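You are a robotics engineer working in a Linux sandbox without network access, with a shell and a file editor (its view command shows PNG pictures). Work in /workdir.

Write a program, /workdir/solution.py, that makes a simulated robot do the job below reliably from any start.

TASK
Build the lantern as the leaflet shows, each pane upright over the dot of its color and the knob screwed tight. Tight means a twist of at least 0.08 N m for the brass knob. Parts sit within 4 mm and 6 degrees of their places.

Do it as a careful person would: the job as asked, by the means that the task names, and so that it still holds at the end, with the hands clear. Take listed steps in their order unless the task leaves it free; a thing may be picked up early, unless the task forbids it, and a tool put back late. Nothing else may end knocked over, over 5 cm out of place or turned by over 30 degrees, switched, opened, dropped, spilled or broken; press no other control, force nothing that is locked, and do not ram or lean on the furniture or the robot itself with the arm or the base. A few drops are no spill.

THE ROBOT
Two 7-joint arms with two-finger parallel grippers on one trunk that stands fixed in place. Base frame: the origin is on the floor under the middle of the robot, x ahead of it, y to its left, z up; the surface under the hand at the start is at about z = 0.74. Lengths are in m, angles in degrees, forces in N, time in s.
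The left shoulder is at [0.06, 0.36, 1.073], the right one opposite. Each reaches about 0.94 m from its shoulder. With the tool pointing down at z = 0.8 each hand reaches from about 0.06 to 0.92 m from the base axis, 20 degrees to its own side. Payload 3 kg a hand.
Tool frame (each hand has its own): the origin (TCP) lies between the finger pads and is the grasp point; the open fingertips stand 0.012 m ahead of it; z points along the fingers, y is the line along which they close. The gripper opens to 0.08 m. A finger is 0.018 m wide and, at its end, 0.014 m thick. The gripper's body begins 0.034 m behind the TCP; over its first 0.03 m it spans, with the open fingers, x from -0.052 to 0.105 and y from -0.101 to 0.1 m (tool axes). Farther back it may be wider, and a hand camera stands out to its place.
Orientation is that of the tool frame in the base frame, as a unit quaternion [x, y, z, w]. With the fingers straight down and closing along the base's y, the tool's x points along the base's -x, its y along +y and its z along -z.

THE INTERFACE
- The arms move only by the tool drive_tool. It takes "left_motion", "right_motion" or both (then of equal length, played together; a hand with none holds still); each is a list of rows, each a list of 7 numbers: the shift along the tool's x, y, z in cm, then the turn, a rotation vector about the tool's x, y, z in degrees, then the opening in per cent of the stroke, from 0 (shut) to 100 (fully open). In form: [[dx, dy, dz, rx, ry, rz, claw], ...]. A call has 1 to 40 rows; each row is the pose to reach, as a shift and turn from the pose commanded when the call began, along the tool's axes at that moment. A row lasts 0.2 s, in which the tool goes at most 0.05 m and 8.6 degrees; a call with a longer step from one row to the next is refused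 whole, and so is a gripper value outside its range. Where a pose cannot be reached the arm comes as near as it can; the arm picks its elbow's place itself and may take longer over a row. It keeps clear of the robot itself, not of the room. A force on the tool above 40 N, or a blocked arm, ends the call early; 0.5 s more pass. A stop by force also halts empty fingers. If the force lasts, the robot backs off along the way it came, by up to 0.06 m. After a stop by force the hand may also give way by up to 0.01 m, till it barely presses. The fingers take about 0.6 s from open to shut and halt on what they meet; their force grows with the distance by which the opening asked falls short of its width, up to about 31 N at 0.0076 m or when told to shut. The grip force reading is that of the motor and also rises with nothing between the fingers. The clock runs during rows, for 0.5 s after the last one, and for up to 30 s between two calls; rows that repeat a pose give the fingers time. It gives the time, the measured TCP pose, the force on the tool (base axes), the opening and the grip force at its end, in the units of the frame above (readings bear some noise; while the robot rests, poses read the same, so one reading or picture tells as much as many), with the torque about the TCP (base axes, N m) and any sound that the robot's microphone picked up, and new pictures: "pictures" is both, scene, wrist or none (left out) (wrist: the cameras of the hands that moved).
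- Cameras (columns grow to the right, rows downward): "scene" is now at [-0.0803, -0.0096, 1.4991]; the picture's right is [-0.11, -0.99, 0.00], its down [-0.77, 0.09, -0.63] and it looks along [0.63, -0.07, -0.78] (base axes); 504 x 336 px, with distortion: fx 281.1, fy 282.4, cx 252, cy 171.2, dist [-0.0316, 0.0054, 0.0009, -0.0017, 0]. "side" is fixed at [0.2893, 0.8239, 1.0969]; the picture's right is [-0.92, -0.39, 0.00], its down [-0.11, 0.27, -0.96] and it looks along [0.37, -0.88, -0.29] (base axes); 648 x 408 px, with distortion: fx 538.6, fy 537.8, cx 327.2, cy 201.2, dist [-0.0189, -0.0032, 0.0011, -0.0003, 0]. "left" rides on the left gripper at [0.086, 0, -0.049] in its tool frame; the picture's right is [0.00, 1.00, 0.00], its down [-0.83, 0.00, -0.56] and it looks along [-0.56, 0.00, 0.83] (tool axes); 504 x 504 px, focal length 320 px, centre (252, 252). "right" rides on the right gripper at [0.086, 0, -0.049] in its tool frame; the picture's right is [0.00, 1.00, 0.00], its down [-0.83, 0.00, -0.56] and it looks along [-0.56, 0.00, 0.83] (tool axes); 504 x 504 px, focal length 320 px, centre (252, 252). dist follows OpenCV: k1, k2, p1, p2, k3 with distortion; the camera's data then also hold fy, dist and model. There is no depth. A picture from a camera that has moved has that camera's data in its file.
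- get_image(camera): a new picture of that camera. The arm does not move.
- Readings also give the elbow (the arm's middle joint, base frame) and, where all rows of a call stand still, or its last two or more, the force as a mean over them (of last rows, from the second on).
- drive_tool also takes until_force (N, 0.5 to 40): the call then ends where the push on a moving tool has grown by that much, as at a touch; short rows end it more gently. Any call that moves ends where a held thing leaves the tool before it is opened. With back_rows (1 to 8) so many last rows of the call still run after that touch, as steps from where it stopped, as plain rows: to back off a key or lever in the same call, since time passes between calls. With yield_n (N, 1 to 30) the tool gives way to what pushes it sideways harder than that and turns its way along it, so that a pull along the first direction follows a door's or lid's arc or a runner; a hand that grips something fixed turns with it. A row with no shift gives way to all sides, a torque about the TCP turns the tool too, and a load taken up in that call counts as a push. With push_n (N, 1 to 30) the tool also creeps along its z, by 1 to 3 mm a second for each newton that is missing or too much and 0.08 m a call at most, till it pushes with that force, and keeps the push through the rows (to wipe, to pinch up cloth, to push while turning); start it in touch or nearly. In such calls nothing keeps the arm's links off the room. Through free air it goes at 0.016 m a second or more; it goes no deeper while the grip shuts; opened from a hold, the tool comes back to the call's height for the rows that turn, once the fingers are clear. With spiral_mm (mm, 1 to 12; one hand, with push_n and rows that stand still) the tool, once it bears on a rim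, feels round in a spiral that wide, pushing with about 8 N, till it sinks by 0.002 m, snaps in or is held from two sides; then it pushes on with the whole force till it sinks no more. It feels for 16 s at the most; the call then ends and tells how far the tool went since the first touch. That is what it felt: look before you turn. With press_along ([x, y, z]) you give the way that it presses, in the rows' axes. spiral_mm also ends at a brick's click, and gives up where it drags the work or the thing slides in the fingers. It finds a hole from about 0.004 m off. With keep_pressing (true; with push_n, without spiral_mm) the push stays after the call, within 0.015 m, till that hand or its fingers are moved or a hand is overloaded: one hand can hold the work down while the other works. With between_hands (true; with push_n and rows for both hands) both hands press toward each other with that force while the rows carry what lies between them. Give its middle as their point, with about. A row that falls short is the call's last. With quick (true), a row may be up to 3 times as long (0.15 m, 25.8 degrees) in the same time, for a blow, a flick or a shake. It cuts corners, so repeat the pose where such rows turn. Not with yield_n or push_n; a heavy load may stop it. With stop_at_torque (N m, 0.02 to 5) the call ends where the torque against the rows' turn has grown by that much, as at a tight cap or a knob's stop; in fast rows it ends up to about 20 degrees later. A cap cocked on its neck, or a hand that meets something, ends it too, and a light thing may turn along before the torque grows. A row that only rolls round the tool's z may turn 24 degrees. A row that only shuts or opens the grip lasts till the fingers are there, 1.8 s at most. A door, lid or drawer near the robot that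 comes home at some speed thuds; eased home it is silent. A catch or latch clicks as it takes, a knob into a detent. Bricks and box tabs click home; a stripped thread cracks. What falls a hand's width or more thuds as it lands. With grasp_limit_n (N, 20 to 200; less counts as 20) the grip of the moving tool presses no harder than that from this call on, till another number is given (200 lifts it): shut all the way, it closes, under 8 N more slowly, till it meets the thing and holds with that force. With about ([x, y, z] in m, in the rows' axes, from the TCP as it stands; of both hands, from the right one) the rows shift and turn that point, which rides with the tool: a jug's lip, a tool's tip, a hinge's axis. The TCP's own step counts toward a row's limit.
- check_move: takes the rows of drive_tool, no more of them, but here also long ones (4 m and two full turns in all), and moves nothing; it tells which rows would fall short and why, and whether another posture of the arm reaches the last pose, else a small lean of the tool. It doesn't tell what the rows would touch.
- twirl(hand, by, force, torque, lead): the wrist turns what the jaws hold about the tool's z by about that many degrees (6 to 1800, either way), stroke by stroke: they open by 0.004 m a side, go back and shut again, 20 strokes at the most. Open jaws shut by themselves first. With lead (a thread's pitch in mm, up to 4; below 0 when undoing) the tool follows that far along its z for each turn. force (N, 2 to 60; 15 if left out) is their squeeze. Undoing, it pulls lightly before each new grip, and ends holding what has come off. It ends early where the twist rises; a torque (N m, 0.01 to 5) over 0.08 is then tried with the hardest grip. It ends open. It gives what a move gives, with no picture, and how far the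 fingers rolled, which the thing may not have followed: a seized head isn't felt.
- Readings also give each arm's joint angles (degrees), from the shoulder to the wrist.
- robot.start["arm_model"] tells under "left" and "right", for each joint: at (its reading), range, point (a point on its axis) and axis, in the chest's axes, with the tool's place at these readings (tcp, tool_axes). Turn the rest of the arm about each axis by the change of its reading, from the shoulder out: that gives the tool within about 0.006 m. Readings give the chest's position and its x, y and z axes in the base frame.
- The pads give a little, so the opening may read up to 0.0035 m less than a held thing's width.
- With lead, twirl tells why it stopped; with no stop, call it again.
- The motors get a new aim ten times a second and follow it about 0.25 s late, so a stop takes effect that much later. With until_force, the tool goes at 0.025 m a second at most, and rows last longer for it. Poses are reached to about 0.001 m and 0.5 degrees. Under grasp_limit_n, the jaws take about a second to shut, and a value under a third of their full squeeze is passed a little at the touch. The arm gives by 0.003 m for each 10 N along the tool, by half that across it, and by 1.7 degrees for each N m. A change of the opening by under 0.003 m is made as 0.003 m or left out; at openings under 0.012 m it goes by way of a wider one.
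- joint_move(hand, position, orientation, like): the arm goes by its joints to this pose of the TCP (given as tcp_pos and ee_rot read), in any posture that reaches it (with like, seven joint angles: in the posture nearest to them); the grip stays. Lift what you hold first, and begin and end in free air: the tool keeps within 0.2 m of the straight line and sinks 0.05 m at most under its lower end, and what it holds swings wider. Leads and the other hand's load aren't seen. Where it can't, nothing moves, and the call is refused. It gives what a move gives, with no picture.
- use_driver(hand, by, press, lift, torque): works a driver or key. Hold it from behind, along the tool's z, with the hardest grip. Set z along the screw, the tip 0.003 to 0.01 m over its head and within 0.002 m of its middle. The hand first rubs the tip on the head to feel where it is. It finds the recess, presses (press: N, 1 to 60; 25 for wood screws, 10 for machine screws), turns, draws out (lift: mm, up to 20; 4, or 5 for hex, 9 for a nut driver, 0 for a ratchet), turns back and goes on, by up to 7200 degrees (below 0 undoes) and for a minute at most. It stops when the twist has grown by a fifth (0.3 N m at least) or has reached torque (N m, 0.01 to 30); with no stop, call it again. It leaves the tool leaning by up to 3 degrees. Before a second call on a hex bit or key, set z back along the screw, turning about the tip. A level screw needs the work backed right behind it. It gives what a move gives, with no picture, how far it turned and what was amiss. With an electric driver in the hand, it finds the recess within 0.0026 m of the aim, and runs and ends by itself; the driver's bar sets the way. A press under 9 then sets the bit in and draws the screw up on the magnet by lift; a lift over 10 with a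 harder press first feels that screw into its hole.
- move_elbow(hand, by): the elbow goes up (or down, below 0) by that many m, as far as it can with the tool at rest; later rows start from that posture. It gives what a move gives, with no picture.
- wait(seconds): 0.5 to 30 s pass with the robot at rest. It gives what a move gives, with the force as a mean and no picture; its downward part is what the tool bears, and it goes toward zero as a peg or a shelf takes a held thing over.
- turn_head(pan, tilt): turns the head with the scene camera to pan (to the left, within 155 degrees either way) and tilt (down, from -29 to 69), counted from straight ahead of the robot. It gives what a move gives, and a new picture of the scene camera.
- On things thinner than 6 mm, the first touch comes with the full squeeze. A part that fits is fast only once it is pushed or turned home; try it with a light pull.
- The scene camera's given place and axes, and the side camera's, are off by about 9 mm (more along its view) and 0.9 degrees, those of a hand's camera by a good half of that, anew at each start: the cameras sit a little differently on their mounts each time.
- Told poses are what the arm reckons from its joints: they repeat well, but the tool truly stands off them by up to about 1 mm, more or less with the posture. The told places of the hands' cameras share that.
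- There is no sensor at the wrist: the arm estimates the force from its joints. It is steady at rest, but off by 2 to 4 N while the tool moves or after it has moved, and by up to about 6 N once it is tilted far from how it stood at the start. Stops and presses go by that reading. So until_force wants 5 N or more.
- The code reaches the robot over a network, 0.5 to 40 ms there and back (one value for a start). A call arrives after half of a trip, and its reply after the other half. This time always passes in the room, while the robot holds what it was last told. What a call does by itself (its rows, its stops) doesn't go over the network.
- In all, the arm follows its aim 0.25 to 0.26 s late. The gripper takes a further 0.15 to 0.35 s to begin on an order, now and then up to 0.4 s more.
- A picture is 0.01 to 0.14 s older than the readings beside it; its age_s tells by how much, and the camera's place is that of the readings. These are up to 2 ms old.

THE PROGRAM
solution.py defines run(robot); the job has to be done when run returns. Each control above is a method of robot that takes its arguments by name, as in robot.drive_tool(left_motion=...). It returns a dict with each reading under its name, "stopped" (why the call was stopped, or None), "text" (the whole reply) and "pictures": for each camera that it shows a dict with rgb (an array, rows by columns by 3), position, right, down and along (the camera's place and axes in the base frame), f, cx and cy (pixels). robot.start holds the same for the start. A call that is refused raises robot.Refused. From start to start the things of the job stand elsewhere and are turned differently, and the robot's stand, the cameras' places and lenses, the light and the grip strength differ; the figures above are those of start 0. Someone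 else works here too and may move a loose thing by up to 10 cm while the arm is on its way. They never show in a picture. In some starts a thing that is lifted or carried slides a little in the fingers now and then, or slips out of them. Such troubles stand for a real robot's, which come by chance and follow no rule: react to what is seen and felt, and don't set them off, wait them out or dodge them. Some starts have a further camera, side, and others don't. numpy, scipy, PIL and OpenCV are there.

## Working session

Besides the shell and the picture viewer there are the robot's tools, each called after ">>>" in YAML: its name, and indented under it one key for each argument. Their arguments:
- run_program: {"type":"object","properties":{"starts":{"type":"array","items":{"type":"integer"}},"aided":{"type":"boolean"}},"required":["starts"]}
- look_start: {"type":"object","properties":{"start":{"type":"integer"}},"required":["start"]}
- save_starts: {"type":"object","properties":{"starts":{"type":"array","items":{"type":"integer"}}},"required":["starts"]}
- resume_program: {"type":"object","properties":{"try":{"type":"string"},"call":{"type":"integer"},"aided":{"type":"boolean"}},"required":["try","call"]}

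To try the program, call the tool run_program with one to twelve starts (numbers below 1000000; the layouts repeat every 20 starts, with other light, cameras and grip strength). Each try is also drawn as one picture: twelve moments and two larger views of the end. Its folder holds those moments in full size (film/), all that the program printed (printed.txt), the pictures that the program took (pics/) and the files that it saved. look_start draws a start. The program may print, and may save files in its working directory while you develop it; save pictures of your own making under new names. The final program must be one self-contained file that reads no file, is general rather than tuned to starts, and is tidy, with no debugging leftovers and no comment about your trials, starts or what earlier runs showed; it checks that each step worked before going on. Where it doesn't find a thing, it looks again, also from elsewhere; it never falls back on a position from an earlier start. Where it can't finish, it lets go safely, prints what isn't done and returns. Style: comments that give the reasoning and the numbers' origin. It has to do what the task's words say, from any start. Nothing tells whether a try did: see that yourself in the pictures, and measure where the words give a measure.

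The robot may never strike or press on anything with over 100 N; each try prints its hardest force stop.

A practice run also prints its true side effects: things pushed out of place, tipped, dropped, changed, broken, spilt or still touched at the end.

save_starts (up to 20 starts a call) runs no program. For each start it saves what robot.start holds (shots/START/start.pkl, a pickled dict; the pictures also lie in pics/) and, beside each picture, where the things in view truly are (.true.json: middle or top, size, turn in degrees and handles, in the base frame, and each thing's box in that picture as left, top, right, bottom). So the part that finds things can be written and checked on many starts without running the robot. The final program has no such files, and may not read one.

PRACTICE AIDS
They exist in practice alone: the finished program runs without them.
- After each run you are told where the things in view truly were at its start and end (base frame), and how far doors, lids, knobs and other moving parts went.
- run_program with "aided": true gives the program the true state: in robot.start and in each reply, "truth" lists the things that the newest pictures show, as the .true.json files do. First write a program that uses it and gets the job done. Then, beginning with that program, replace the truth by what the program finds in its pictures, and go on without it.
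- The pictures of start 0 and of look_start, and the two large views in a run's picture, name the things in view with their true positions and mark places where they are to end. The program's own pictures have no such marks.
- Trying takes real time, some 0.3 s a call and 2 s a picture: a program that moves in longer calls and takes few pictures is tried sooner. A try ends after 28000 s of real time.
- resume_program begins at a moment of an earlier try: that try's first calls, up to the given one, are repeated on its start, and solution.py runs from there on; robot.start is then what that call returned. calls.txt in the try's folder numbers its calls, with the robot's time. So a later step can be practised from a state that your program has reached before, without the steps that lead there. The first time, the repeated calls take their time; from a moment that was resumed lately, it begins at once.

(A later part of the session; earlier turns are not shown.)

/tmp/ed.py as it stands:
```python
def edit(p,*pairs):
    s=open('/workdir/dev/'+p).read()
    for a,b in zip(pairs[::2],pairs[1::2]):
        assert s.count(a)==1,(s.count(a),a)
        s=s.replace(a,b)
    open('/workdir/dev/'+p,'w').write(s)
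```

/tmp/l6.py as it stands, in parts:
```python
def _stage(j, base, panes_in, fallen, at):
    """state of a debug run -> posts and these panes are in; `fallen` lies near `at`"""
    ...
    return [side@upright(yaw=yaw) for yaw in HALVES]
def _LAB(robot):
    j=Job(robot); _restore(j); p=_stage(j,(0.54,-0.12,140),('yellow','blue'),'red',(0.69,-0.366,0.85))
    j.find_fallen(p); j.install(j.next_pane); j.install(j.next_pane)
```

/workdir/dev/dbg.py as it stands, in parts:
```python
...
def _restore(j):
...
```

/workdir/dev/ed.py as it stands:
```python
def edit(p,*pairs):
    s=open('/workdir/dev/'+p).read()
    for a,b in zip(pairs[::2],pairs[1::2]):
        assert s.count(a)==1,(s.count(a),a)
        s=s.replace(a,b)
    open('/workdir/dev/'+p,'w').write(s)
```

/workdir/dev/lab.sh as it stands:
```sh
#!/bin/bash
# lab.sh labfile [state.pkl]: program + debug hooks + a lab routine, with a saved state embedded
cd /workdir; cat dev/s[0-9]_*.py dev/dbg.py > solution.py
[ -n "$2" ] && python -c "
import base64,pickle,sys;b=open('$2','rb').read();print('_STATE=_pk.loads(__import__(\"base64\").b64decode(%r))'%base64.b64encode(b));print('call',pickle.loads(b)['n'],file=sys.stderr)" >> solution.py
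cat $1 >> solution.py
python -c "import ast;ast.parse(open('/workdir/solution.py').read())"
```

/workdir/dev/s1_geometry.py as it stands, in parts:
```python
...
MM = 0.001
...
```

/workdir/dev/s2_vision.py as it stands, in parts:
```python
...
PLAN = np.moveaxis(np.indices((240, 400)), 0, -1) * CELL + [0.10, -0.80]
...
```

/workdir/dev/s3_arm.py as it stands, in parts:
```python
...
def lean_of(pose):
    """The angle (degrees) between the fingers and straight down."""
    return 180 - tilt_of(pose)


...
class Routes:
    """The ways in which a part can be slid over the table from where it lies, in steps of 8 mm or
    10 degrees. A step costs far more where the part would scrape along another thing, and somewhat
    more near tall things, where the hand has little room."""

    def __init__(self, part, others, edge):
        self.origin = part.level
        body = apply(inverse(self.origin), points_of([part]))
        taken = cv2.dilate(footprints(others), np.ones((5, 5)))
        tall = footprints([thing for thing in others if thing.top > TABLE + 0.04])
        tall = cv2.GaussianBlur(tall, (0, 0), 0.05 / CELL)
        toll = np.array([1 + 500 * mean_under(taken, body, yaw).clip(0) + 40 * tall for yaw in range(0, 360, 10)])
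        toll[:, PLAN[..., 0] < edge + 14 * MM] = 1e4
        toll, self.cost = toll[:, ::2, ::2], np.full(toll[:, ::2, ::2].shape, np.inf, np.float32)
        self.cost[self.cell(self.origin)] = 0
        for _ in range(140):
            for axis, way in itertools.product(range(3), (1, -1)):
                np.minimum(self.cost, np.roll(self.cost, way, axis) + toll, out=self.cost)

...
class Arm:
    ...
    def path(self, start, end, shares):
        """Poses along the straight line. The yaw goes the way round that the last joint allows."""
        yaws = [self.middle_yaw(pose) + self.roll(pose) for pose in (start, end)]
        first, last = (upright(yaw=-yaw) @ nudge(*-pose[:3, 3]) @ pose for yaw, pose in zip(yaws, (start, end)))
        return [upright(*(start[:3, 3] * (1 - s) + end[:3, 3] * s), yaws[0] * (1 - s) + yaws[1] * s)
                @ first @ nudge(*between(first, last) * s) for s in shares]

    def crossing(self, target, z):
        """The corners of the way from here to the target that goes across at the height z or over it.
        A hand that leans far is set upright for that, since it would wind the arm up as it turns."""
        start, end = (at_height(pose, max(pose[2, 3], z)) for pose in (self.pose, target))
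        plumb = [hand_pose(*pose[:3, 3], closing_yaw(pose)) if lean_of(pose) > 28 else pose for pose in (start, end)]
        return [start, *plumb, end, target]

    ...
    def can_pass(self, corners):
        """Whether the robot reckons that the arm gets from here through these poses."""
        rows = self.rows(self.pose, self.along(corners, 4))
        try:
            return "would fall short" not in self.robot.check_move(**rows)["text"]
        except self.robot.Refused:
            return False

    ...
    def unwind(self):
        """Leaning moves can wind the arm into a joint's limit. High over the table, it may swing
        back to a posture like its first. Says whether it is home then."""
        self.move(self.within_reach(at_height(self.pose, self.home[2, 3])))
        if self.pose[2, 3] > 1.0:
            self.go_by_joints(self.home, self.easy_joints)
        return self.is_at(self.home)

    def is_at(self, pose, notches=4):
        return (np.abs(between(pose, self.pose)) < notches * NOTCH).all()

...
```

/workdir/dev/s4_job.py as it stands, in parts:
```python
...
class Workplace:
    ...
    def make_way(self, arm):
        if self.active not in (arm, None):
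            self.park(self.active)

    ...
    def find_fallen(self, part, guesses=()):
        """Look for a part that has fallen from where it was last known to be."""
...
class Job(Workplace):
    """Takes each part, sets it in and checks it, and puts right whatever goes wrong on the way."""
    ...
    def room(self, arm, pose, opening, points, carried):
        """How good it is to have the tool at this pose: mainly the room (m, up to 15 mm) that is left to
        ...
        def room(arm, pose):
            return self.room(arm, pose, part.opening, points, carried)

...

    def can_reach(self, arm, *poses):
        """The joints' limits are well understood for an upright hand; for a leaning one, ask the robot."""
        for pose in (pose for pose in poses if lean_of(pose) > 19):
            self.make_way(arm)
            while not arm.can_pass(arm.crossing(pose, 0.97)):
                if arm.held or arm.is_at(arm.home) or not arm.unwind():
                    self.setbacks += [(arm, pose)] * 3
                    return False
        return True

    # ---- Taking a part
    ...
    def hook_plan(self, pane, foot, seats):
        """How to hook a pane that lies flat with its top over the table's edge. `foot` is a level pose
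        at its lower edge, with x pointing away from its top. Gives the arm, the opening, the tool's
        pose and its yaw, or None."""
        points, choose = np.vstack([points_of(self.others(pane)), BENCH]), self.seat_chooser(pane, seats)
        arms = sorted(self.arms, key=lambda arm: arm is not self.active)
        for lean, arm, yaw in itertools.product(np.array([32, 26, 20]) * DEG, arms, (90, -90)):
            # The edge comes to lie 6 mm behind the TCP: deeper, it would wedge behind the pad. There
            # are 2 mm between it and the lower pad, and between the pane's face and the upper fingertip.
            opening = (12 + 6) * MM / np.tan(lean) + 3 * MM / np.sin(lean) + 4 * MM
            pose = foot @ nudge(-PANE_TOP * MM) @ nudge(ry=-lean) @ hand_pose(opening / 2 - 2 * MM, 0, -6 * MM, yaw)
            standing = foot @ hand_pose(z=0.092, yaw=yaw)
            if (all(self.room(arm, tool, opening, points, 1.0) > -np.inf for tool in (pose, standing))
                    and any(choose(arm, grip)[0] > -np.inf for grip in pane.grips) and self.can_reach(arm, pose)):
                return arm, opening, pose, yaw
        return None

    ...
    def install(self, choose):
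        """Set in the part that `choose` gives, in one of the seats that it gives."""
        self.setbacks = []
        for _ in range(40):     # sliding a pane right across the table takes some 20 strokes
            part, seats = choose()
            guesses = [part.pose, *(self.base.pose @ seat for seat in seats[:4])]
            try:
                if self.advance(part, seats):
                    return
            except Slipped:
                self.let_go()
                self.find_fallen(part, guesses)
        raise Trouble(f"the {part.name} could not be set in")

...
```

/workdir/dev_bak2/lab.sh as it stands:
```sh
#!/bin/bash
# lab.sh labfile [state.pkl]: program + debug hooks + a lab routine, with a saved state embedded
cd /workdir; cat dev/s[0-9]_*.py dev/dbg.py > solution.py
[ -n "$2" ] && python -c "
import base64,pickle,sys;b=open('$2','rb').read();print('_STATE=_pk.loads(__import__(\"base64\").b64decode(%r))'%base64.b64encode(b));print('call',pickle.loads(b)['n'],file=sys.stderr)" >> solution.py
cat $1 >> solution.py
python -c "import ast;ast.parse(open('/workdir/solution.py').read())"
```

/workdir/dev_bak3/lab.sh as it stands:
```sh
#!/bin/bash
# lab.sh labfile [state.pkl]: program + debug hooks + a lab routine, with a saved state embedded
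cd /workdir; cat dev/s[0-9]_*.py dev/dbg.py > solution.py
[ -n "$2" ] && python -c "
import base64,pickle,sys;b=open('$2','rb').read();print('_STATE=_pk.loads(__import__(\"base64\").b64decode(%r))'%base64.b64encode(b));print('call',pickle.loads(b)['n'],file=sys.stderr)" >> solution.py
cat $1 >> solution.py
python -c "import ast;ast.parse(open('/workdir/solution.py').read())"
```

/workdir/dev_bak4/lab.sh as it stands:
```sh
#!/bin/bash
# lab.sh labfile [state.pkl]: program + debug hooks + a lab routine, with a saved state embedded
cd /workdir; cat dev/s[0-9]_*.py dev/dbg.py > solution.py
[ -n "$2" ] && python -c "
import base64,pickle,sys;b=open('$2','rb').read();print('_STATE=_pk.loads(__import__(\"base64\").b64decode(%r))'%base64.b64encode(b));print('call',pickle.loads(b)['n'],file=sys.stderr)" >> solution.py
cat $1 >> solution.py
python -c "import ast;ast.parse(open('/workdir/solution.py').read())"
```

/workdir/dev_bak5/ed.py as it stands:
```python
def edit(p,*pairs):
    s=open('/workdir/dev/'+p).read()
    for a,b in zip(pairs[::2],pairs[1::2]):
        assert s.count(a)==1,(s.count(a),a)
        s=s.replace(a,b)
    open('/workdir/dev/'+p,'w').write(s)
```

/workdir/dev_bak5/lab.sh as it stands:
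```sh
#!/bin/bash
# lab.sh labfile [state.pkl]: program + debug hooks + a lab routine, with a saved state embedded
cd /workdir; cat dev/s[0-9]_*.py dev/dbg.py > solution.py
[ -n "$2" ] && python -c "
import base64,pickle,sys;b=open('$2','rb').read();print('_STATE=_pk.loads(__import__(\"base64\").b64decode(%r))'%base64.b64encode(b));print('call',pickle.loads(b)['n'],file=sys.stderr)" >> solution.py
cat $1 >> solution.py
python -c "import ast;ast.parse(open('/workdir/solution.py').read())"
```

```bash
cd /workdir; grep -v '^.*    fit' runs/063_start111/log.txt | head -50 | cut -c1-200; python dev/see.py 063_start111 5 380 7::n 8::n 9::n 12::n 13::n 14::n 15::n 16::n 17::n 18::n
```

```text
 537.7 #3   locate_fallen 0.84 red pane at [0.708 -0.378 0.804] tilt 24
 561.8 #6    track pane block True colour 0.66 [-0.1 -5.5 -0.3][0.00 0.00 -0.21]
 561.8 #6   locate_fallen 0.84 red pane at [0.708 -0.378 0.804] tilt 24
 561.8 #6 EVENT FOUND red pane at [0.708 -0.378 0.804] tilt 24
 561.8 #6 state f6 call 523
 573.8 #7    track pane block True colour 0.66 [0.1 5.3 -0.2][0.00 0.00 0.50]
 576.1 #8    track pane block True colour 0.83 [-0.4 -0.0 0.4][0.00 0.00 -0.25]
 579.1 #8   right feel  err [-0.4 0.5 -0.2][0.59 -0.09 -0.15] F [1.1, -1.0, 2.7] w 0.036 
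 585.0 #8   right MOVE  err [-0.3 -0.9 -4.2][-0.32 0.01 0.17] F [0.6, -1.0, 7.9] w 0.006 
 585.0 #8   fingers 0 0.006 36.7
 587.9 #8   right MOVE  err [0.6 0.9 4.9][0.20 -0.09 0.04] F [0.7, 0.2, 0.5] w 0.0109 
 593.8 #8   fingers 0 0.0045 37.0
 618.2 #11    track pane block True colour 0.76 [0.2 -1.8 0.3][0.00 0.00 0.40]
 618.2 #11   locate_fallen 0.82 red pane at [0.721 -0.378 0.807] tilt 10
 618.2 #11  review red pane at [0.721 -0.378 0.807] tilt 10
 618.2 #11 EVENT unprop False
 629.6 #12    track pane block True colour 0.74 [0.4 0.2 -0.9][0.00 0.00 0.22]
 631.9 #13    track pane block True colour 0.84 [-0.6 -0.2 0.3][0.00 0.00 -0.33]
 634.9 #13   right feel  err [0.1 -0.3 -0.5][0.00 -0.00 -0.00] F [-0.1, 0.0, 2.1] w 0.0364 
 640.8 #13   fingers 0 0.006 37.2
 644.5 #13   fingers 0 0.0021 37.0
 651.6 #14    hold 1.00 [-0.7 0.8 0.1][0.08 0.54 -0.04] w 0.0021
 655.7 #14   right feel stopped in row 11 (right hand): touch err [-0.0 -0.1 -22.5][-0.06 0.10 0.00] F [-0.1, 0.1, 0.3] w 0.0021 red pane z 0.2
 655.7 #14 EVENT set red  tilt 0
 659.5 #14   fingers 0 0.003 36.8
 660.5 #15 EVENT regrip [-0.3 -0.4 91.9]
 660.5 #15 EVENT unprop True
 668.3 #16    hold 1.00 [0.8 0.7 -0.4][0.05 0.01 0.08] w 0.003
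 668.3 #16    track base True colour 0.82 [1.0 -1.5 0.6][0.00 0.00 0.23]
 668.3 #16    part off goal [0.4 1.5 142.4][-0.19 0.07 -0.66]
 671.0 #17    hold 1.00 [-0.4 0.3 0.0][0.07 -0.02 0.14] w 0.003
 671.0 #17    track base True colour 0.82 [-0.2 0.4 0.1][-0.08 0.02 0.04]
 671.0 #17    part off goal [0.4 -0.3 122.6][-0.14 -0.34 -0.36]
 673.8 #18    hold 1.00 [0.3 -0.3 0.2][0.10 0.04 0.05] w 0.003
 673.8 #18    track base True colour 0.81 [0.1 -0.5 -0.4][-0.12 -0.01 0.01]
 673.8 #18    part off goal [-0.8 0.2 110.3][1.19 -0.11 0.47]
 676.4 #19    hold 1.00 [-0.3 0.2 -0.0][0.05 -0.11 -0.07] w 0.003
 676.4 #19    track base True colour 0.83 [-0.1 0.0 0.2][-0.06 0.05 0.06]
 676.4 #19    part off goal [0.8 0.1 110.3][-0.22 -0.11 -0.13]
 680.1 #19   right feel  err [-0.0 -0.2 0.5][-0.00 -0.00 -0.11] F [0.8, 0.3, 4.1] w 0.003 red pane z 125.8
 686.2 #19   right feel  err [0.2 0.9 -0.7][0.00 0.00 0.11] F [-0.5, 1.0, 0.4] w 0.003 red pane z 27.5
 688.9 #19   right feel stopped in row 11 (right hand): touch err [-0.3 -1.2 -6.9][0.00 0.00 -0.00] F [0.0, 0.6, 0.6] w 0.003 red pane z 23.4
 688.9 #19 LOWER red pane short -0.6
 692.8 #20    track base True colour 0.80 [0.0 -0.3 -0.1][-0.06 0.07 -0.04]
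 692.8 #20    seated True [0.0 -0.0 0.0][0.08 -0.00 -0.07]
 692.8 #20  PUT red pane True
 692.8 #20 TAKE green pane right roll 40 lean 5/0 grip [0.0 0.0 92.0] [0.721 -0.371 0.745]
 698.3 #21    track pane block True colour 0.72 [1.1 -1.2 -0.6][0.00 0.00 -0.09]
 700.6 #22    track pane block True colour 0.78 [-1.2 -0.1 1.1][0.00 0.00 -0.10]
 703.4 #22   right feel  err [0.0 -0.7 -0.1][-0.47 -0.15 0.03] F [0.9, 0.5, 2.5] w 0.0191 
```

View /tmp/a.png

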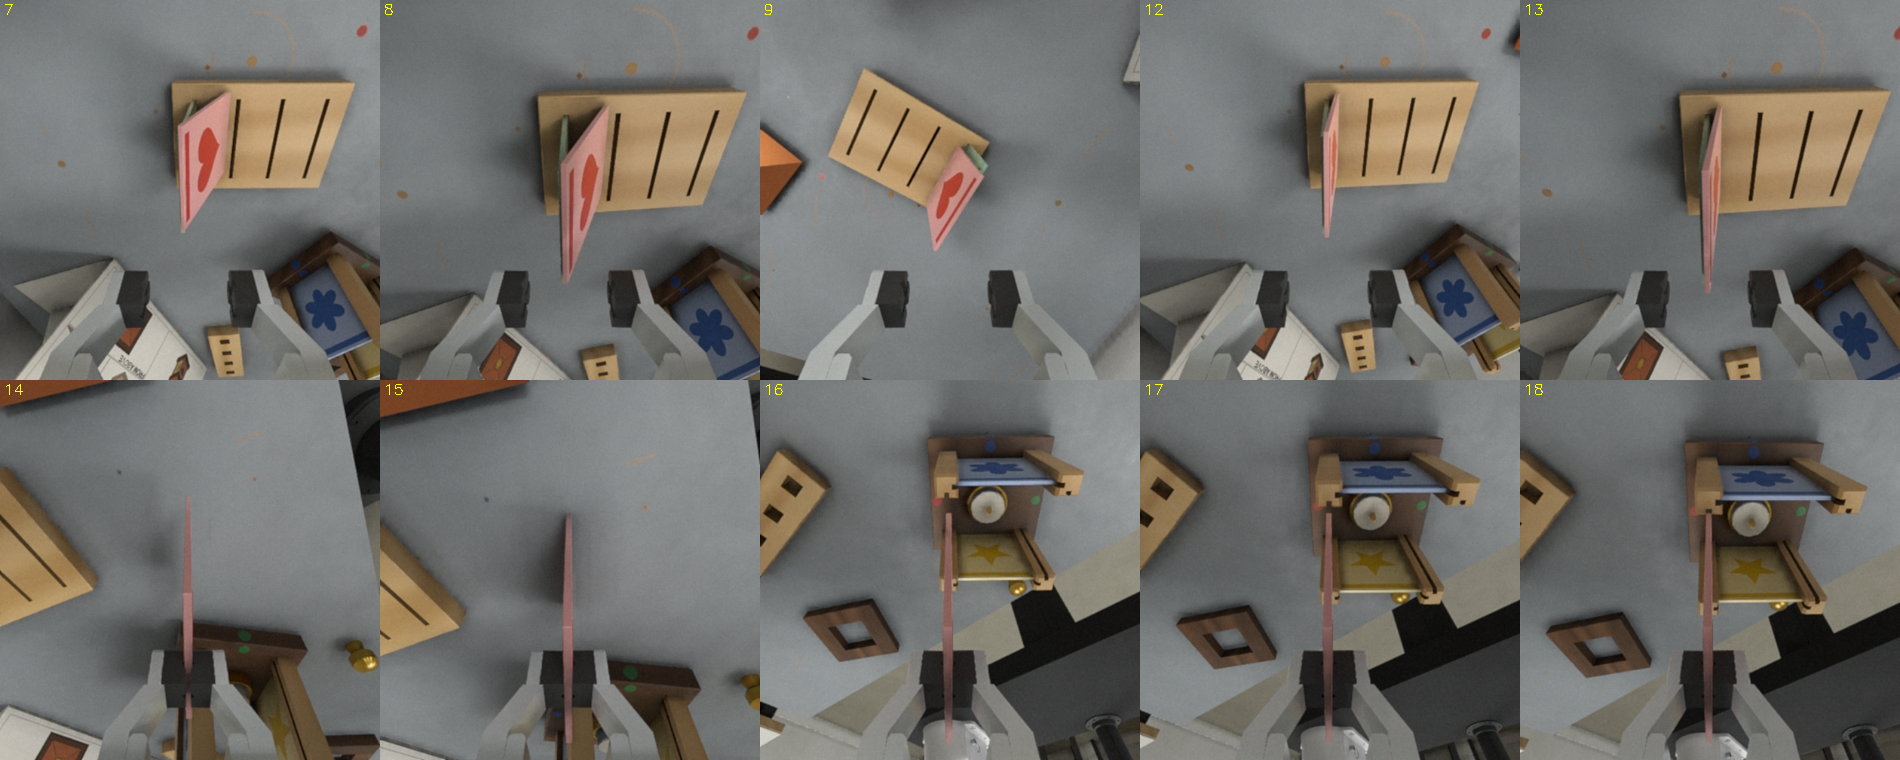

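```bash
cd /workdir; python - <<'E'
s=open('/tmp/l6.py').read()
s=s[:s.index('def _LAB')]+'''def _LAB(robot):
    j=Job(robot); _restore(j); p=_stage(j,(0.577,0.084,-55),('yellow','blue','red'),'green',(0.76,-0.21,0.85))
    j.find_fallen(p); j.install(j.next_pane)
'''
open('/tmp/l7.py','w').write(s)
E
dev/lab.sh /tmp/l7.py runs/060_start119/state_f49.pkl; sed -n 345,365p runs/059_start119/calls.txt | cut -c1-200
```

```text
345 461.2 s wait
346 461.2 s get_image
347 462.5 s drive_tool
348 463.5 s wait
349 463.5 s get_image
350 464.5 s drive_tool
351 466.4 s drive_tool
352 467.9 s drive_tool
353 469.3 s drive_tool
354 470.4 s drive_tool
355 474.3 s drive_tool
356 475.3 s wait
357 475.3 s get_image
358 477.2 s drive_tool
359 478.2 s wait
360 478.2 s get_image
361 481.8 s drive_tool
362 482.8 s wait
363 482.8 s get_image
364 484.9 s drive_tool
365 485.9 s waitcall 241
```

>>> resume_program:
  try: "059_start119"
  call: 356

```text
start 119: the program ran to its end; ended at 1185 s after 433 calls; force stops 1, the hardest at 40 N; side effects: lantern fir on the floor; picture: runs/064_start119/film.png
truly, at the start (base frame, m): lantern base middle [0.576, 0.085, 0.752], turned -55.0 degrees; brass cup middle [0.461, 0.289, 0.75], turned 104.0 degrees; battery tea light middle [0.673, -0.322, 0.763], turned -6.0 degrees; grooved post middle [0.739, 0.416, 0.807], turned -100.0 degrees; grooved post middle [0.731, 0.367, 0.807], turned 170.0 degrees; grooved post middle [0.722, 0.318, 0.807], turned -100.0 degrees; grooved post middle [0.713, 0.268, 0.807], turned 170.0 degrees; red heart pane middle [0.7, -0.195, 0.794], turned -101.0 degrees; yellow star pane middle [0.621, -0.18, 0.794], turned -101.0 degrees; green fir pane middle [0.739, -0.203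, 0.794], turned -101.0 degrees; blue flower pane middle [0.66, -0.188, 0.794], turned -101.0 degrees; top frame middle [0.484, 0.474, 0.749], turned -26.0 degrees; copper roof middle [0.473, -0.257, 0.771], turned 140.0 degrees; brass knob middle [0.572, -0.083, 0.755], turned -130.0 degrees; pane block middle [0.68, -0.192, 0.749], turned -101.0 degrees; post block middle [0.726, 0.342, 0.75], turned -100.0 degrees
truly, at the end (base frame, m): lantern base middle [0.577, 0.084, 0.752], turned -55.0 degrees; brass cup middle [0.577, 0.084, 0.768], turned 93.0 degrees; battery tea light middle [0.577, 0.085, 0.785], turned -1.0 degrees; grooved post middle [0.565, 0.02, 0.809], turned 34.0 degrees; grooved post middle [0.641, 0.072, 0.809], turned 125.0 degrees; grooved post middle [0.513, 0.095, 0.809], turned -55.0 degrees; grooved post middle [0.588, 0.148, 0.809], turned -146.0 degrees; red heart pane middle [0.54, 0.057, 0.813], turned -55.0 degrees; yellow star pane middle [0.603, 0.046, 0.813], turned -145.0 degrees; green fir pane middle [0.806, -0.714, 0.001], turned 121.0 degrees; blue flower pane middle [0.55, 0.122, 0.813], turned -145.0 degrees; top frame middle [0.484, 0.474, 0.749], turned -26.0 degrees; copper roof middle [0.473, -0.257, 0.771], turned 140.0 degrees; brass knob middle [0.572, -0.083, 0.755], turned -130.0 degrees; pane block middle [0.68, -0.192, 0.749], turned -101.0 degrees
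711, in hook
    return self.drag(pane, seats)
           ~~~~~~~~~^^^^^^^^^^^^^
  File "solution.py", line 2058, in w
    r=fn(*a,**k); after(r,pre,*a,**k); return r
  File "solution.py", line 1771, in drag
    self.review(part)
    ~~~~~~~~~~~^^^^^^
  File "solution.py", line 2058, in w
    r=fn(*a,**k); after(r,pre,*a,**k); return r
  File "solution.py", line 1604, in review
    self.find_fallen(part)
    ~~~~~~~~~~~~~~~~^^^^^^
  File "solution.py", line 2058, in w
    r=fn(*a,**k); after(r,pre,*a,**k); return r
  File "solution.py", line 1430, in find_fallen
    raise Trouble(f"the {part.name} fell and was not found again")
<run_path>.Trouble: the green pane fell and was not found again

#6 FOUND green pane at [0.798 -0.220 0.752] tilt 101; #6 unwind True [-11.5, 45.6, 29.4, 84.6, -37.8, 45.3, -134.7]; d; d; d; d; d; d; d; d; d
```

```bash
cd /workdir; grep -v '^.*    fit' runs/064_start119/log.txt | grep -v "track\|locate_fallen" | head -90 | cut -c1-220
```

```text
 521.3 #6 EVENT FOUND green pane at [0.798 -0.220 0.752] tilt 101
 521.3 #6 state f6 call 272
 535.0 #6 EVENT unwind True [-11.5, 45.6, 29.4, 84.6, -37.8, 45.3, -134.7]
 535.0 #6   CANNOT REACH right [('[0.349 -0.440 0.746]', '32')]
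 535.0 #6   CANNOT REACH right [('[0.349 -0.440 0.746]', '32')]
 535.0 #6   hook_plan [0.429 -0.440] None
 535.0 #6   CANNOT REACH right [('[0.349 -0.400 0.746]', '32')]
 535.0 #6   CANNOT REACH right [('[0.349 -0.400 0.746]', '32')]
 535.0 #6   hook_plan [0.429 -0.400] None
 535.0 #6   CANNOT REACH right [('[0.349 -0.360 0.746]', '32')]
 535.0 #6   CANNOT REACH right [('[0.349 -0.360 0.746]', '32')]
 535.0 #6   hook_plan [0.429 -0.360] None
 535.0 #6   CANNOT REACH right [('[0.349 -0.320 0.746]', '32')]
 535.0 #6   CANNOT REACH right [('[0.349 -0.320 0.746]', '32')]
 535.0 #6   hook_plan [0.429 -0.320] None
 535.0 #6   CANNOT REACH right [('[0.349 -0.280 0.746]', '32')]
 535.0 #6   hook_plan [0.429 -0.280] None
 535.0 #6   CANNOT REACH right [('[0.349 -0.240 0.746]', '32')]
 535.0 #6   hook_plan [0.429 -0.240] None
 535.0 #6   hook_plan [0.429 -0.160] ('right', '32', 90)
 538.5 #6   fingers 0.0 0.0 17.8
 553.6 #8   right feel stopped in row 20 (right hand): touch err [-0.6 -0.4 -9.3][0.00 -0.00 -0.00] F [-0.9, -0.3, 3.1] w 0.0 
 560.6 #8   right feel  err [0.7 0.4 1.3][0.00 -0.00 -0.00] F [-0.9, 0.5, 0.6] w 0.0 
 588.0 #11  review green pane at [0.807 -0.229 0.742] tilt 90
 588.0 #11 DRAGGED green pane at [0.807 -0.229 0.742] tilt 90 -12
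 588.0 #11   hook_plan [0.429 -0.440] None
 588.0 #11   hook_plan [0.429 -0.400] None
 588.0 #11   hook_plan [0.429 -0.360] None
 588.0 #11   hook_plan [0.429 -0.320] None
 588.0 #11   hook_plan [0.429 -0.280] None
 588.0 #11   hook_plan [0.429 -0.240] None
 588.0 #11   hook_plan [0.429 -0.160] ('right', '32', 90)
 616.9 #13   right feel stopped in row 14 (right hand): touch err [-0.8 -0.1 -7.8][0.11 -0.00 0.00] F [0.2, -0.9, 1.1] w 0.0464 
 624.0 #13   right feel  err [0.8 0.7 -1.7][-0.00 -0.11 -0.00] F [-0.9, 1.8, 4.5] w 0.0462 
 650.4 #16  review green pane at [0.819 -0.263 0.742] tilt 90
 650.4 #16 DRAGGED green pane at [0.819 -0.263 0.742] tilt 90 -12
 650.4 #16   hook_plan [0.429 -0.440] None
 650.4 #16   hook_plan [0.429 -0.400] None
 650.4 #16   hook_plan [0.429 -0.360] None
 650.4 #16   hook_plan [0.429 -0.320] None
 650.4 #16   hook_plan [0.429 -0.280] None
 650.4 #16   hook_plan [0.429 -0.240] None
 650.4 #16   hook_plan [0.429 -0.160] ('right', '32', 90)
 677.5 #18   right feel stopped in row 14 (right hand): touch err [-0.7 -1.0 -7.3][0.00 -0.00 0.00] F [-1.4, -0.3, 1.2] w 0.0464 
 684.5 #18   right feel  err [-0.7 0.7 -2.0][0.04 -0.11 -0.15] F [-0.5, 2.6, 4.6] w 0.0464 
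 712.4 #21  review green pane at [0.820 -0.310 0.742] tilt 90
 712.4 #21 DRAGGED green pane at [0.820 -0.310 0.742] tilt 90 -12
 712.4 #21   hook_plan [0.429 -0.440] None
 712.4 #21   hook_plan [0.429 -0.400] None
 712.4 #21   hook_plan [0.429 -0.360] None
 712.4 #21   hook_plan [0.429 -0.320] None
 727.7 #21   CANNOT REACH left [('[0.349 0.320 0.746]', '32')]
 727.7 #21   CANNOT REACH left [('[0.349 0.320 0.746]', '32')]
 727.7 #21   hook_plan [0.429 0.320] None
 727.7 #21   CANNOT REACH left [('[0.349 0.360 0.746]', '32')]
 727.7 #21   CANNOT REACH left [('[0.349 0.360 0.746]', '32')]
 727.7 #21   hook_plan [0.429 0.360] None
 727.7 #21   CANNOT REACH left [('[0.349 0.280 0.746]', '32')]
 727.7 #21   hook_plan [0.429 0.280] None
 727.7 #21   CANNOT REACH left [('[0.349 0.240 0.746]', '32')]
 727.7 #21   hook_plan [0.429 0.240] None
 727.7 #21   CANNOT REACH left [('[0.349 0.200 0.746]', '32')]
 727.7 #21   hook_plan [0.429 0.200] ('right', '20', 90)
 744.8 #23   right feel stopped in row 13 (right hand): the force on the tool passed its limit at 40 N (the readings are from after the stop) err [-0.9 -1.0 -7.8][-0.00 0.00 0.04] F [-1.5, 0.2, 2.1] w 0.0464 
 751.8 #23   right feel  err [-0.8 0.7 -1.8][0.04 -0.11 -0.04] F [-1.2, 2.8, 4.1] w 0.0464 
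 780.8 #26  review green pane at [0.821 -0.359 0.742] tilt 90
 780.8 #26 DRAGGED green pane at [0.821 -0.359 0.742] tilt 90 -12
 780.8 #26   hook_plan [0.429 -0.440] None
 780.8 #26   hook_plan [0.429 -0.400] None
 780.8 #26   hook_plan [0.429 -0.360] None
 780.8 #26   hook_plan [0.429 -0.320] None
 780.8 #26   hook_plan [0.429 0.320] None
 780.8 #26   hook_plan [0.429 0.360] None
 780.8 #26   hook_plan [0.429 0.280] None
 780.8 #26   hook_plan [0.429 0.240] None
 780.8 #26   hook_plan [0.429 0.200] ('right', '20', 90)
 806.4 #28   right feel stopped in row 14 (right hand): touch err [0.0 -0.4 -6.9][-0.15 0.06 0.00] F [-0.3, -0.2, 1.4] w 0.0464 
 813.5 #28   right feel  err [-1.0 0.7 -1.9][0.04 -0.11 0.11] F [-0.3, 2.7, 3.5] w 0.0466 
 840.6 #31  review green pane at [0.820 -0.407 0.742] tilt 90
 840.6 #31 DRAGGED green pane at [0.820 -0.407 0.742] tilt 90 -12
 840.6 #31   hook_plan [0.429 -0.440] None
 840.6 #31   hook_plan [0.429 -0.400] None
 840.6 #31   hook_plan [0.429 -0.360] None
 840.6 #31   hook_plan [0.429 -0.320] None
 840.6 #31   hook_plan [0.429 0.320] None
 840.6 #31   hook_plan [0.429 0.360] None
 840.6 #31   hook_plan [0.429 0.280] None
 840.6 #31   hook_plan [0.429 0.240] None
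 840.6 #31   hook_plan [0.429 0.200] ('right', '20', 90)
 867.2 #33   right feel stopped in row 13 (right hand): touch err [-0.1 -0.2 -7.4][0.00 -0.00 0.11] F [-1.0, 0.4, 1.4] w 0.0464 
```

View /workdir/runs/064_start119/film.png

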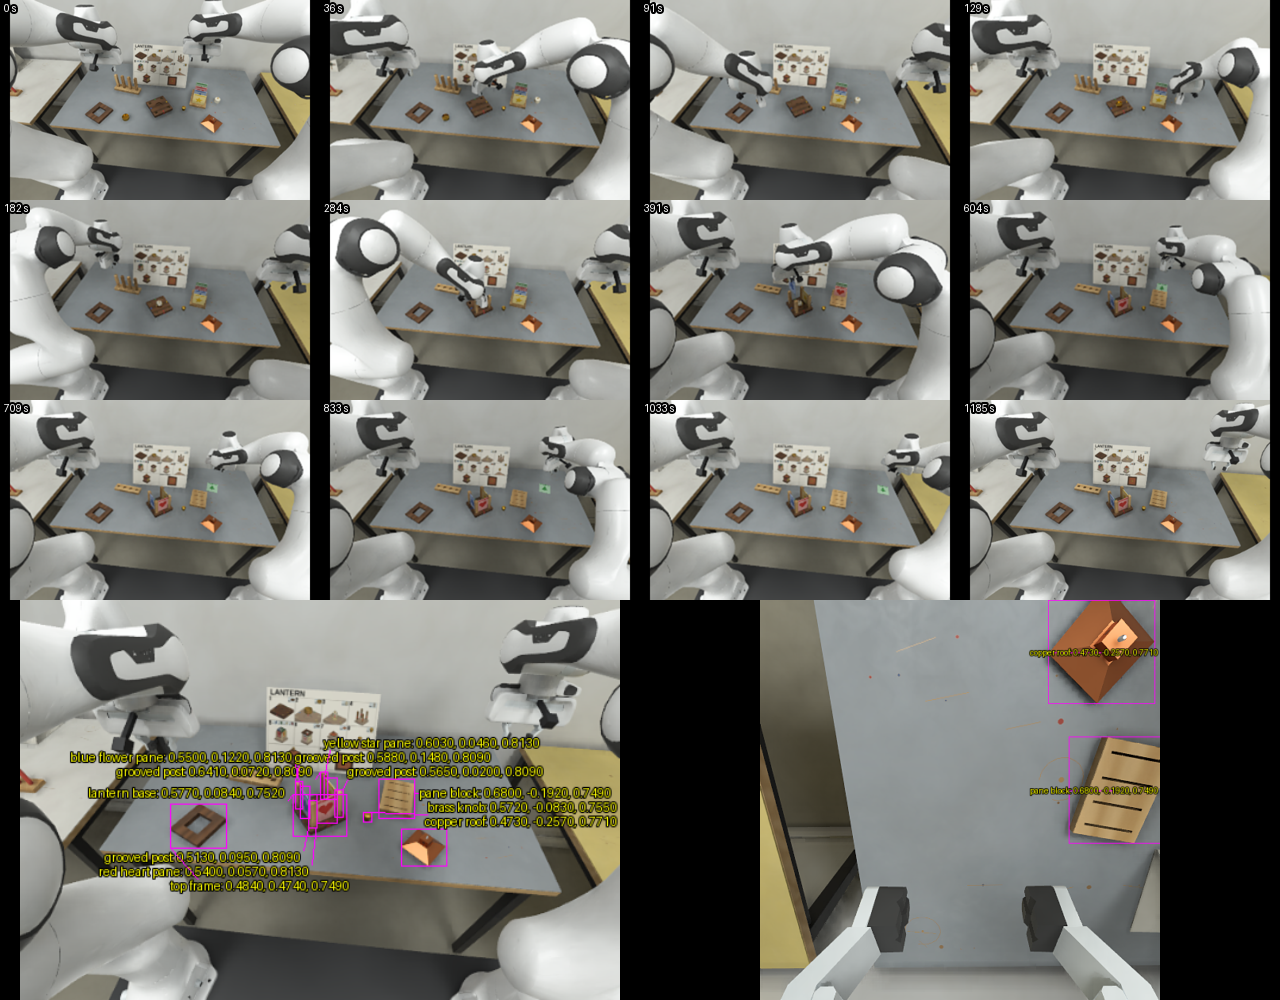

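```bash
cd /workdir; python - <<'E'
import sys; sys.path.insert(0,'dev')
from ed import edit
edit('s3_arm.py',
'''    10 degrees. A step costs far more where the part would scrape along another thing, and somewhat
    more near tall things, where the hand has little room."""
''','''    10 degrees. A step costs far more where the part would scrape along another thing, and somewhat
    more where the hand has little room: near tall things, and toward the end of its reach. Over the
    near edge, and beyond the breadth on which the parts are laid out, it could fall off."""
''',
'''        toll[:, PLAN[..., 0] < edge + 14 * MM] = 1e4
''','''        toll += (PLAN[..., 0] - 0.74).clip(0) / 0.02
        toll[:, (PLAN[..., 0] < edge + 14 * MM) | (np.abs(PLAN[..., 1]) > 0.5)] = 1e4
''')
edit('s4_job.py',
'''    def can_reach(self, arm, *poses):
        """The joints' limits are well understood for an upright hand; for a leaning one, ask the robot."""
        for pose in (pose for pose in poses if lean_of(pose) > 19):
            self.make_way(arm)
            while not arm.can_pass(arm.crossing(pose, 0.97)):
                if arm.held or arm.is_at(arm.home) or not arm.unwind():
                    self.setbacks += [(arm, pose)] * 3
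                    return False
        return True
''','''    def gets_to(self, arm, pose):
        """The joints' limits are well understood for an upright hand; for a leaning one, ask the robot."""
        if lean_of(pose) > 19:
            self.make_way(arm)
            while not arm.can_pass(arm.crossing(pose, 0.97)):
                if arm.held or arm.is_at(arm.home) or not arm.unwind():
                    return False
        return True

    def can_reach(self, arm, *poses):
        """Says whether the arm gets to all these poses, and rules out those that it does not."""
        beyond = [(arm, pose) for pose in poses if not self.gets_to(arm, pose)]
        self.setbacks += beyond * 3
        return not beyond
''',
'''for grip in pane.grips) and self.can_reach(arm, pose)):''','''for grip in pane.grips) and self.gets_to(arm, pose)):''')
E
dev/lab.sh /tmp/l7.py runs/060_start119/state_f49.pkl
```

```text
call 241
```

>>> resume_program:
  try: "059_start119"
  call: 356

```text
start 119: the program ran to its end; ended at 2227 s after 1764 calls; force stops 2, the hardest at 40 N; side effects: none; picture: runs/065_start119/film.png
truly, at the start (base frame, m): lantern base middle [0.576, 0.085, 0.752], turned -55.0 degrees; brass cup middle [0.461, 0.289, 0.75], turned 104.0 degrees; battery tea light middle [0.673, -0.322, 0.763], turned -6.0 degrees; grooved post middle [0.739, 0.416, 0.807], turned -100.0 degrees; grooved post middle [0.731, 0.367, 0.807], turned 170.0 degrees; grooved post middle [0.722, 0.318, 0.807], turned -100.0 degrees; grooved post middle [0.713, 0.268, 0.807], turned 170.0 degrees; red heart pane middle [0.7, -0.195, 0.794], turned -101.0 degrees; yellow star pane middle [0.621, -0.18, 0.794], turned -101.0 degrees;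 green fir pane middle [0.739, -0.203, 0.794], turned -101.0 degrees; blue flower pane middle [0.66, -0.188, 0.794], turned -101.0 degrees; top frame middle [0.484, 0.474, 0.749], turned -26.0 degrees; copper roof middle [0.473, -0.257, 0.771], turned 140.0 degrees; brass knob middle [0.572, -0.083, 0.755], turned -130.0 degrees; pane block middle [0.68, -0.192, 0.749], turned -101.0 degrees; post block middle [0.726, 0.342, 0.75], turned -100.0 degrees
truly, at the end (base frame, m): lantern base middle [0.577, 0.084, 0.752], turned -55.0 degrees; brass cup middle [0.577, 0.084, 0.768], turned 93.0 degrees; battery tea light middle [0.577, 0.085, 0.785], turned -1.0 degrees; grooved post middle [0.565, 0.02, 0.809], turned 34.0 degrees; grooved post middle [0.641, 0.072, 0.809], turned 125.0 degrees; grooved post middle [0.513, 0.095, 0.809], turned -55.0 degrees; grooved post middle [0.588, 0.148, 0.809], turned -146.0 degrees; red heart pane middle [0.54, 0.057, 0.813], turned -55.0 degrees; yellow star pane middle [0.603, 0.046, 0.813], turned -145.0 degrees; green fir pane middle [0.614, 0.11, 0.813], turned 125.0 degrees; blue flower pane middle [0.55, 0.122, 0.813], turned -145.0 degrees; top frame middle [0.484, 0.474, 0.749], turned -26.0 degrees; copper roof middle [0.512, -0.255, 0.771], turned 145.0 degrees; brass knob middle [0.572, -0.083, 0.755], turned -130.0 degrees; leaflet middle [0.891, 0.107, 0.873], turned -92.0 degrees; post block middle [0.726, 0.342, 0.75], turned -100.0 degrees
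#6 FOUND green pane at [0.798 -0.220 0.752] tilt 101; #6 unwind True [-12.6, 46.3, 31.0, 84.2, -38.6, 45.8, -134.3]; d; #11 unwind True [-3.9, 45.4, 17.1, 80.3, -26.2, 44.2, -140.4]; d; #16 unwind True [-9.1, 47.7, 23.3, 79.9, -32.3, 44.7, -137.9]; d; #21 unwind True [-7.0, 43.7, 15.6, 84.8, -25.3, 41.0, -140.3]; d; #26 unwind True [-10.5, 39.3, 16.6, 92.7, -26.9, 38.0, -138.0]; d; #31 unwind True [-11.0, 36.8, 16.6, 97.0, -26.9, 36.4, -137.5]; d; #36 unwind True [-7.8, 36.1, 12.8, 97.7, -22.9, 34.8, -140.1]; d; #41 unwind True [-12.8, 31.4, 16.1, 105.9, -26.5, 32.3, -136.7]; d; #46 unwind True [-15.2, 31.2, 14.4, 105.9, -25.0, 32.3, -137.4]; d; #51 unwind True [-17.0, 31.6, 12.7, 105.2, -23.2, 32.1, -139.6]; d; #56 unwind True [-9.2, 30.8, 4.3, 105.8, -14.4, 30.3, -147.9]; d; #61 unwind True [-8.4, 30.6, 3.4, 106.0, -13.6, 30.1, -148.5]; d; #66 unwind True [-11.3, 31.1, 6.6, 105.4, -17.5, 31.0, -144.6]; d; #71 unwind True [-9.3, 30.7, 4.5, 105.8, -15.8, 30.5, -143.6]; d; #76 unwind True [-9.8, 26.4, 3.7, 112.9, -16.8, 28.1, -142.1]; d; #81 unwind True [-14.2, 23.2, 7.6, 118.4, -20.9, 26.2, -138.4]; d; #86 unwind True [-13.4, 16.8, 5.7, 128.7, -20.7, 22.0, -138.3]; d; #91 unwind True [-11.3, 10.6, 2.4, 138.3, -19.6, 18.2, -139.0]; d; #96 unwind True [-5.9, 4.6, -4.1, 147.2, -21.4, 15.2, -137.2]; d; #101 unwind True [0.3, -1.8, -12.4, 155.6, -25.2, 13.3, -135.1]; d; #106 unwind True [4.2, -8.9, -20.0, 163.3, -35.4, 13.2, -127.9]; d; #111 unwind True [2.0, -16.8, -22.5, 170.5,
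```

```bash
cd /workdir; grep "DRAGGED\|40 N\|roof\|STOP\|hooked\|regrip\|hook_plan.*(" runs/065_start119/log.txt | grep -v "    fit" | cut -c1-170 | head -90
```

```text
 534.8 #6   hook_plan [0.429 -0.240] ('right', '20', 90)
 585.8 #11 DRAGGED green pane at [0.806 -0.227 0.742] tilt 90 -11
 598.5 #11   hook_plan [0.429 -0.240] ('right', '20', 90)
 648.3 #16 DRAGGED green pane at [0.821 -0.256 0.742] tilt 90 -11
 661.3 #16   hook_plan [0.429 -0.240] ('right', '20', 90)
 714.3 #21 DRAGGED green pane at [0.814 -0.294 0.742] tilt 90 -11
 727.1 #21   hook_plan [0.429 -0.240] ('right', '20', 90)
 749.0 #23   right feel stopped in row 2 (right hand): the force on the tool passed its limit at 40 N (the readings are from after the stop) err [-13.5 -0.1 -1.8][0.00 -0
 776.8 #26 DRAGGED green pane at [0.800 -0.308 0.742] tilt 90 -11
 790.1 #26   hook_plan [0.429 -0.240] ('right', '20', 90)
 808.5 #28   right feel stopped in row 8 (right hand): the force on the tool passed its limit at 40 N (the readings are from after the stop) err [-26.8 -9.7 -1.9][-0.04 0
 837.0 #31 DRAGGED green pane at [0.800 -0.308 0.742] tilt 90 -11
 850.0 #31   hook_plan [0.429 -0.240] ('right', '20', 90)
 902.7 #36 DRAGGED green pane at [0.772 -0.320 0.742] tilt 90 -11
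 916.0 #36   hook_plan [0.429 -0.240] ('right', '20', 90)
 968.2 #41 DRAGGED green pane at [0.741 -0.335 0.742] tilt 90 -11
 981.0 #41   hook_plan [0.429 -0.240] ('right', '20', 90)
1030.0 #46 DRAGGED green pane at [0.740 -0.384 0.742] tilt 90 -11
1042.7 #46   hook_plan [0.429 -0.240] ('right', '20', 90)
1093.8 #51 DRAGGED green pane at [0.740 -0.422 0.742] tilt 90 -20
1106.3 #51   hook_plan [0.429 -0.240] ('right', '20', 90)
1155.2 #56 DRAGGED green pane at [0.744 -0.422 0.742] tilt 90 -51
1168.0 #56   hook_plan [0.429 -0.240] ('right', '20', 90)
1217.0 #61 DRAGGED green pane at [0.746 -0.420 0.742] tilt 90 -89
1230.0 #61   hook_plan [0.429 -0.240] ('right', '20', 90)
1279.4 #66 DRAGGED green pane at [0.743 -0.424 0.742] tilt 90 -111
1292.3 #66   hook_plan [0.429 -0.240] ('right', '20', 90)
1340.5 #71 DRAGGED green pane at [0.726 -0.430 0.742] tilt 90 -138
1353.7 #71   hook_plan [0.429 -0.240] ('right', '20', 90)
1402.0 #76 DRAGGED green pane at [0.713 -0.431 0.742] tilt 90 -161
1415.6 #76   hook_plan [0.429 -0.240] ('right', '20', 90)
1465.8 #81 DRAGGED green pane at [0.684 -0.432 0.742] tilt 90 -180
1478.4 #81   hook_plan [0.429 -0.240] ('right', '20', 90)
1528.6 #86 DRAGGED green pane at [0.637 -0.432 0.742] tilt 90 -179
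1541.0 #86   hook_plan [0.429 -0.240] ('right', '20', 90)
1591.5 #91 DRAGGED green pane at [0.588 -0.432 0.742] tilt 90 -179
1604.1 #91   hook_plan [0.429 -0.240] ('right', '20', 90)
1654.6 #96 DRAGGED green pane at [0.541 -0.432 0.742] tilt 90 -179
1667.4 #96   hook_plan [0.429 -0.240] ('right', '20', 90)
1718.1 #101 DRAGGED green pane at [0.492 -0.432 0.742] tilt 90 -179
1730.7 #101   hook_plan [0.429 -0.240] ('right', '20', 90)
1778.8 #106 DRAGGED green pane at [0.444 -0.432 0.742] tilt 90 -179
1791.0 #106   hook_plan [0.429 -0.240] ('right', '20', 90)
1839.2 #111 DRAGGED green pane at [0.396 -0.433 0.742] tilt 90 -179
1851.9 #111   hook_plan [0.429 -0.240] ('right', '20', 90)
1899.7 #116 DRAGGED green pane at [0.380 -0.399 0.742] tilt 90 -179
1912.0 #116   hook_plan [0.429 -0.240] ('right', '20', 90)
1960.4 #121 DRAGGED green pane at [0.381 -0.354 0.742] tilt 90 -180
1972.3 #121   hook_plan [0.429 -0.240] ('right', '20', 90)
2022.0 #126    track roof True colour 0.79 [-0.6 1.0 1.2][0.00 0.00 0.07]
2022.0 #126 DRAGGED green pane at [0.379 -0.304 0.742] tilt 90 -180
2034.3 #126   hook_plan [0.429 -0.240] ('right', '20', 90)
2081.3 #131    track roof True colour 0.81 [1.1 -0.3 -0.3][0.00 0.00 -0.45]
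2081.3 #131 DRAGGED green pane at [0.380 -0.256 0.743] tilt 90 -180
2093.2 #131   hook_plan [0.429 -0.256] ('right', '20', 90)
2107.7 #131   hook_plan [0.429 -0.240] ('right', '20', 90)
2154.1 #136    track roof True colour 0.80 [0.9 -0.2 -0.3][0.00 0.00 -0.27]
2154.1 #136 DRAGGED green pane at [0.381 -0.241 0.742] tilt 90 -180
2166.0 #136   hook_plan [0.430 -0.240] ('right', '20', 90)
2197.8 #138 EVENT regrip [-2.7 -1.0 91.7]
2197.8 #138 EVENT hooked
```

```bash
cd /workdir; python - <<'E'
import sys; sys.path.insert(0,'dev')
from ed import edit
edit('s4_job.py','''        for _ in range(40):     # sliding a pane right across the table takes some 20 strokes''','''        for _ in range(60):     # sliding a pane right across the table takes some 25 strokes''')
E
cat dev/l3.py; dev/lab.sh dev/l3.py runs/060_start119/state_f104.pkl
```

```text
def _LAB(robot):
    j=Job(robot); _restore(j); j.let_go()
    j.install(j.next_post)
    j.install(j.next_post)call 604
```

>>> resume_program:
  try: "060_start119"
  call: 604

```text
start 119: the program ran to its end; ended at 1241 s after 188 calls; force stops 0; side effects: none; picture: runs/066_start119/film.png
truly, at the start (base frame, m): lantern base middle [0.576, 0.085, 0.752], turned -55.0 degrees; brass cup middle [0.461, 0.289, 0.75], turned 104.0 degrees; battery tea light middle [0.673, -0.322, 0.763], turned -6.0 degrees; grooved post middle [0.739, 0.416, 0.807], turned -100.0 degrees; grooved post middle [0.731, 0.367, 0.807], turned 170.0 degrees; grooved post middle [0.722, 0.318, 0.807], turned -100.0 degrees; grooved post middle [0.713, 0.268, 0.807], turned 170.0 degrees; red heart pane middle [0.7, -0.195, 0.794], turned -101.0 degrees; yellow star pane middle [0.621, -0.18, 0.794], turned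 -101.0 degrees; green fir pane middle [0.739, -0.203, 0.794], turned -101.0 degrees; blue flower pane middle [0.66, -0.188, 0.794], turned -101.0 degrees; top frame middle [0.484, 0.474, 0.749], turned -26.0 degrees; copper roof middle [0.473, -0.257, 0.771], turned 140.0 degrees; brass knob middle [0.572, -0.083, 0.755], turned -130.0 degrees; pane block middle [0.68, -0.192, 0.749], turned -101.0 degrees; post block middle [0.726, 0.342, 0.75], turned -100.0 degrees
truly, at the end (base frame, m): lantern base middle [0.576, 0.087, 0.752], turned -58.0 degrees; brass cup middle [0.576, 0.088, 0.768], turned 89.0 degrees; battery tea light middle [0.576, 0.088, 0.785], turned 7.0 degrees; grooved post middle [0.561, 0.024, 0.809], turned 32.0 degrees; grooved post middle [0.639, 0.073, 0.809], turned 122.0 degrees; grooved post middle [0.512, 0.102, 0.809], turned -58.0 degrees; grooved post middle [0.59, 0.151, 0.809], turned -148.0 degrees; red heart pane middle [0.7, -0.195, 0.794], turned -101.0 degrees; yellow star pane middle [0.621, -0.18, 0.794], turned -101.0 degrees; green fir pane middle [0.739, -0.203, 0.794], turned -101.0 degrees; blue flower pane middle [0.66, -0.188, 0.794], turned -101.0 degrees; top frame middle [0.484, 0.474, 0.749], turned -26.0 degrees; copper roof middle [0.473, -0.257, 0.771], turned 140.0 degrees; brass knob middle [0.572, -0.083, 0.755], turned -130.0 degrees; post block middle [0.726, 0.342, 0.75], turned -100.0 degrees; leaflet middle [0.891, 0.107, 0.873], turned -92.0 degrees
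#2 set post tilt 90; #5 unwind True [-88.0, 16.8, 96.3, 148.5, -4.8, 39.8, 69.8]; #8 set post tilt 0; #13 DROP post 1.3s [0.469 0.259 0.951] w 0.0 told; #20 FOUND post at [0.469 0.258 0.803] tilt 0
```

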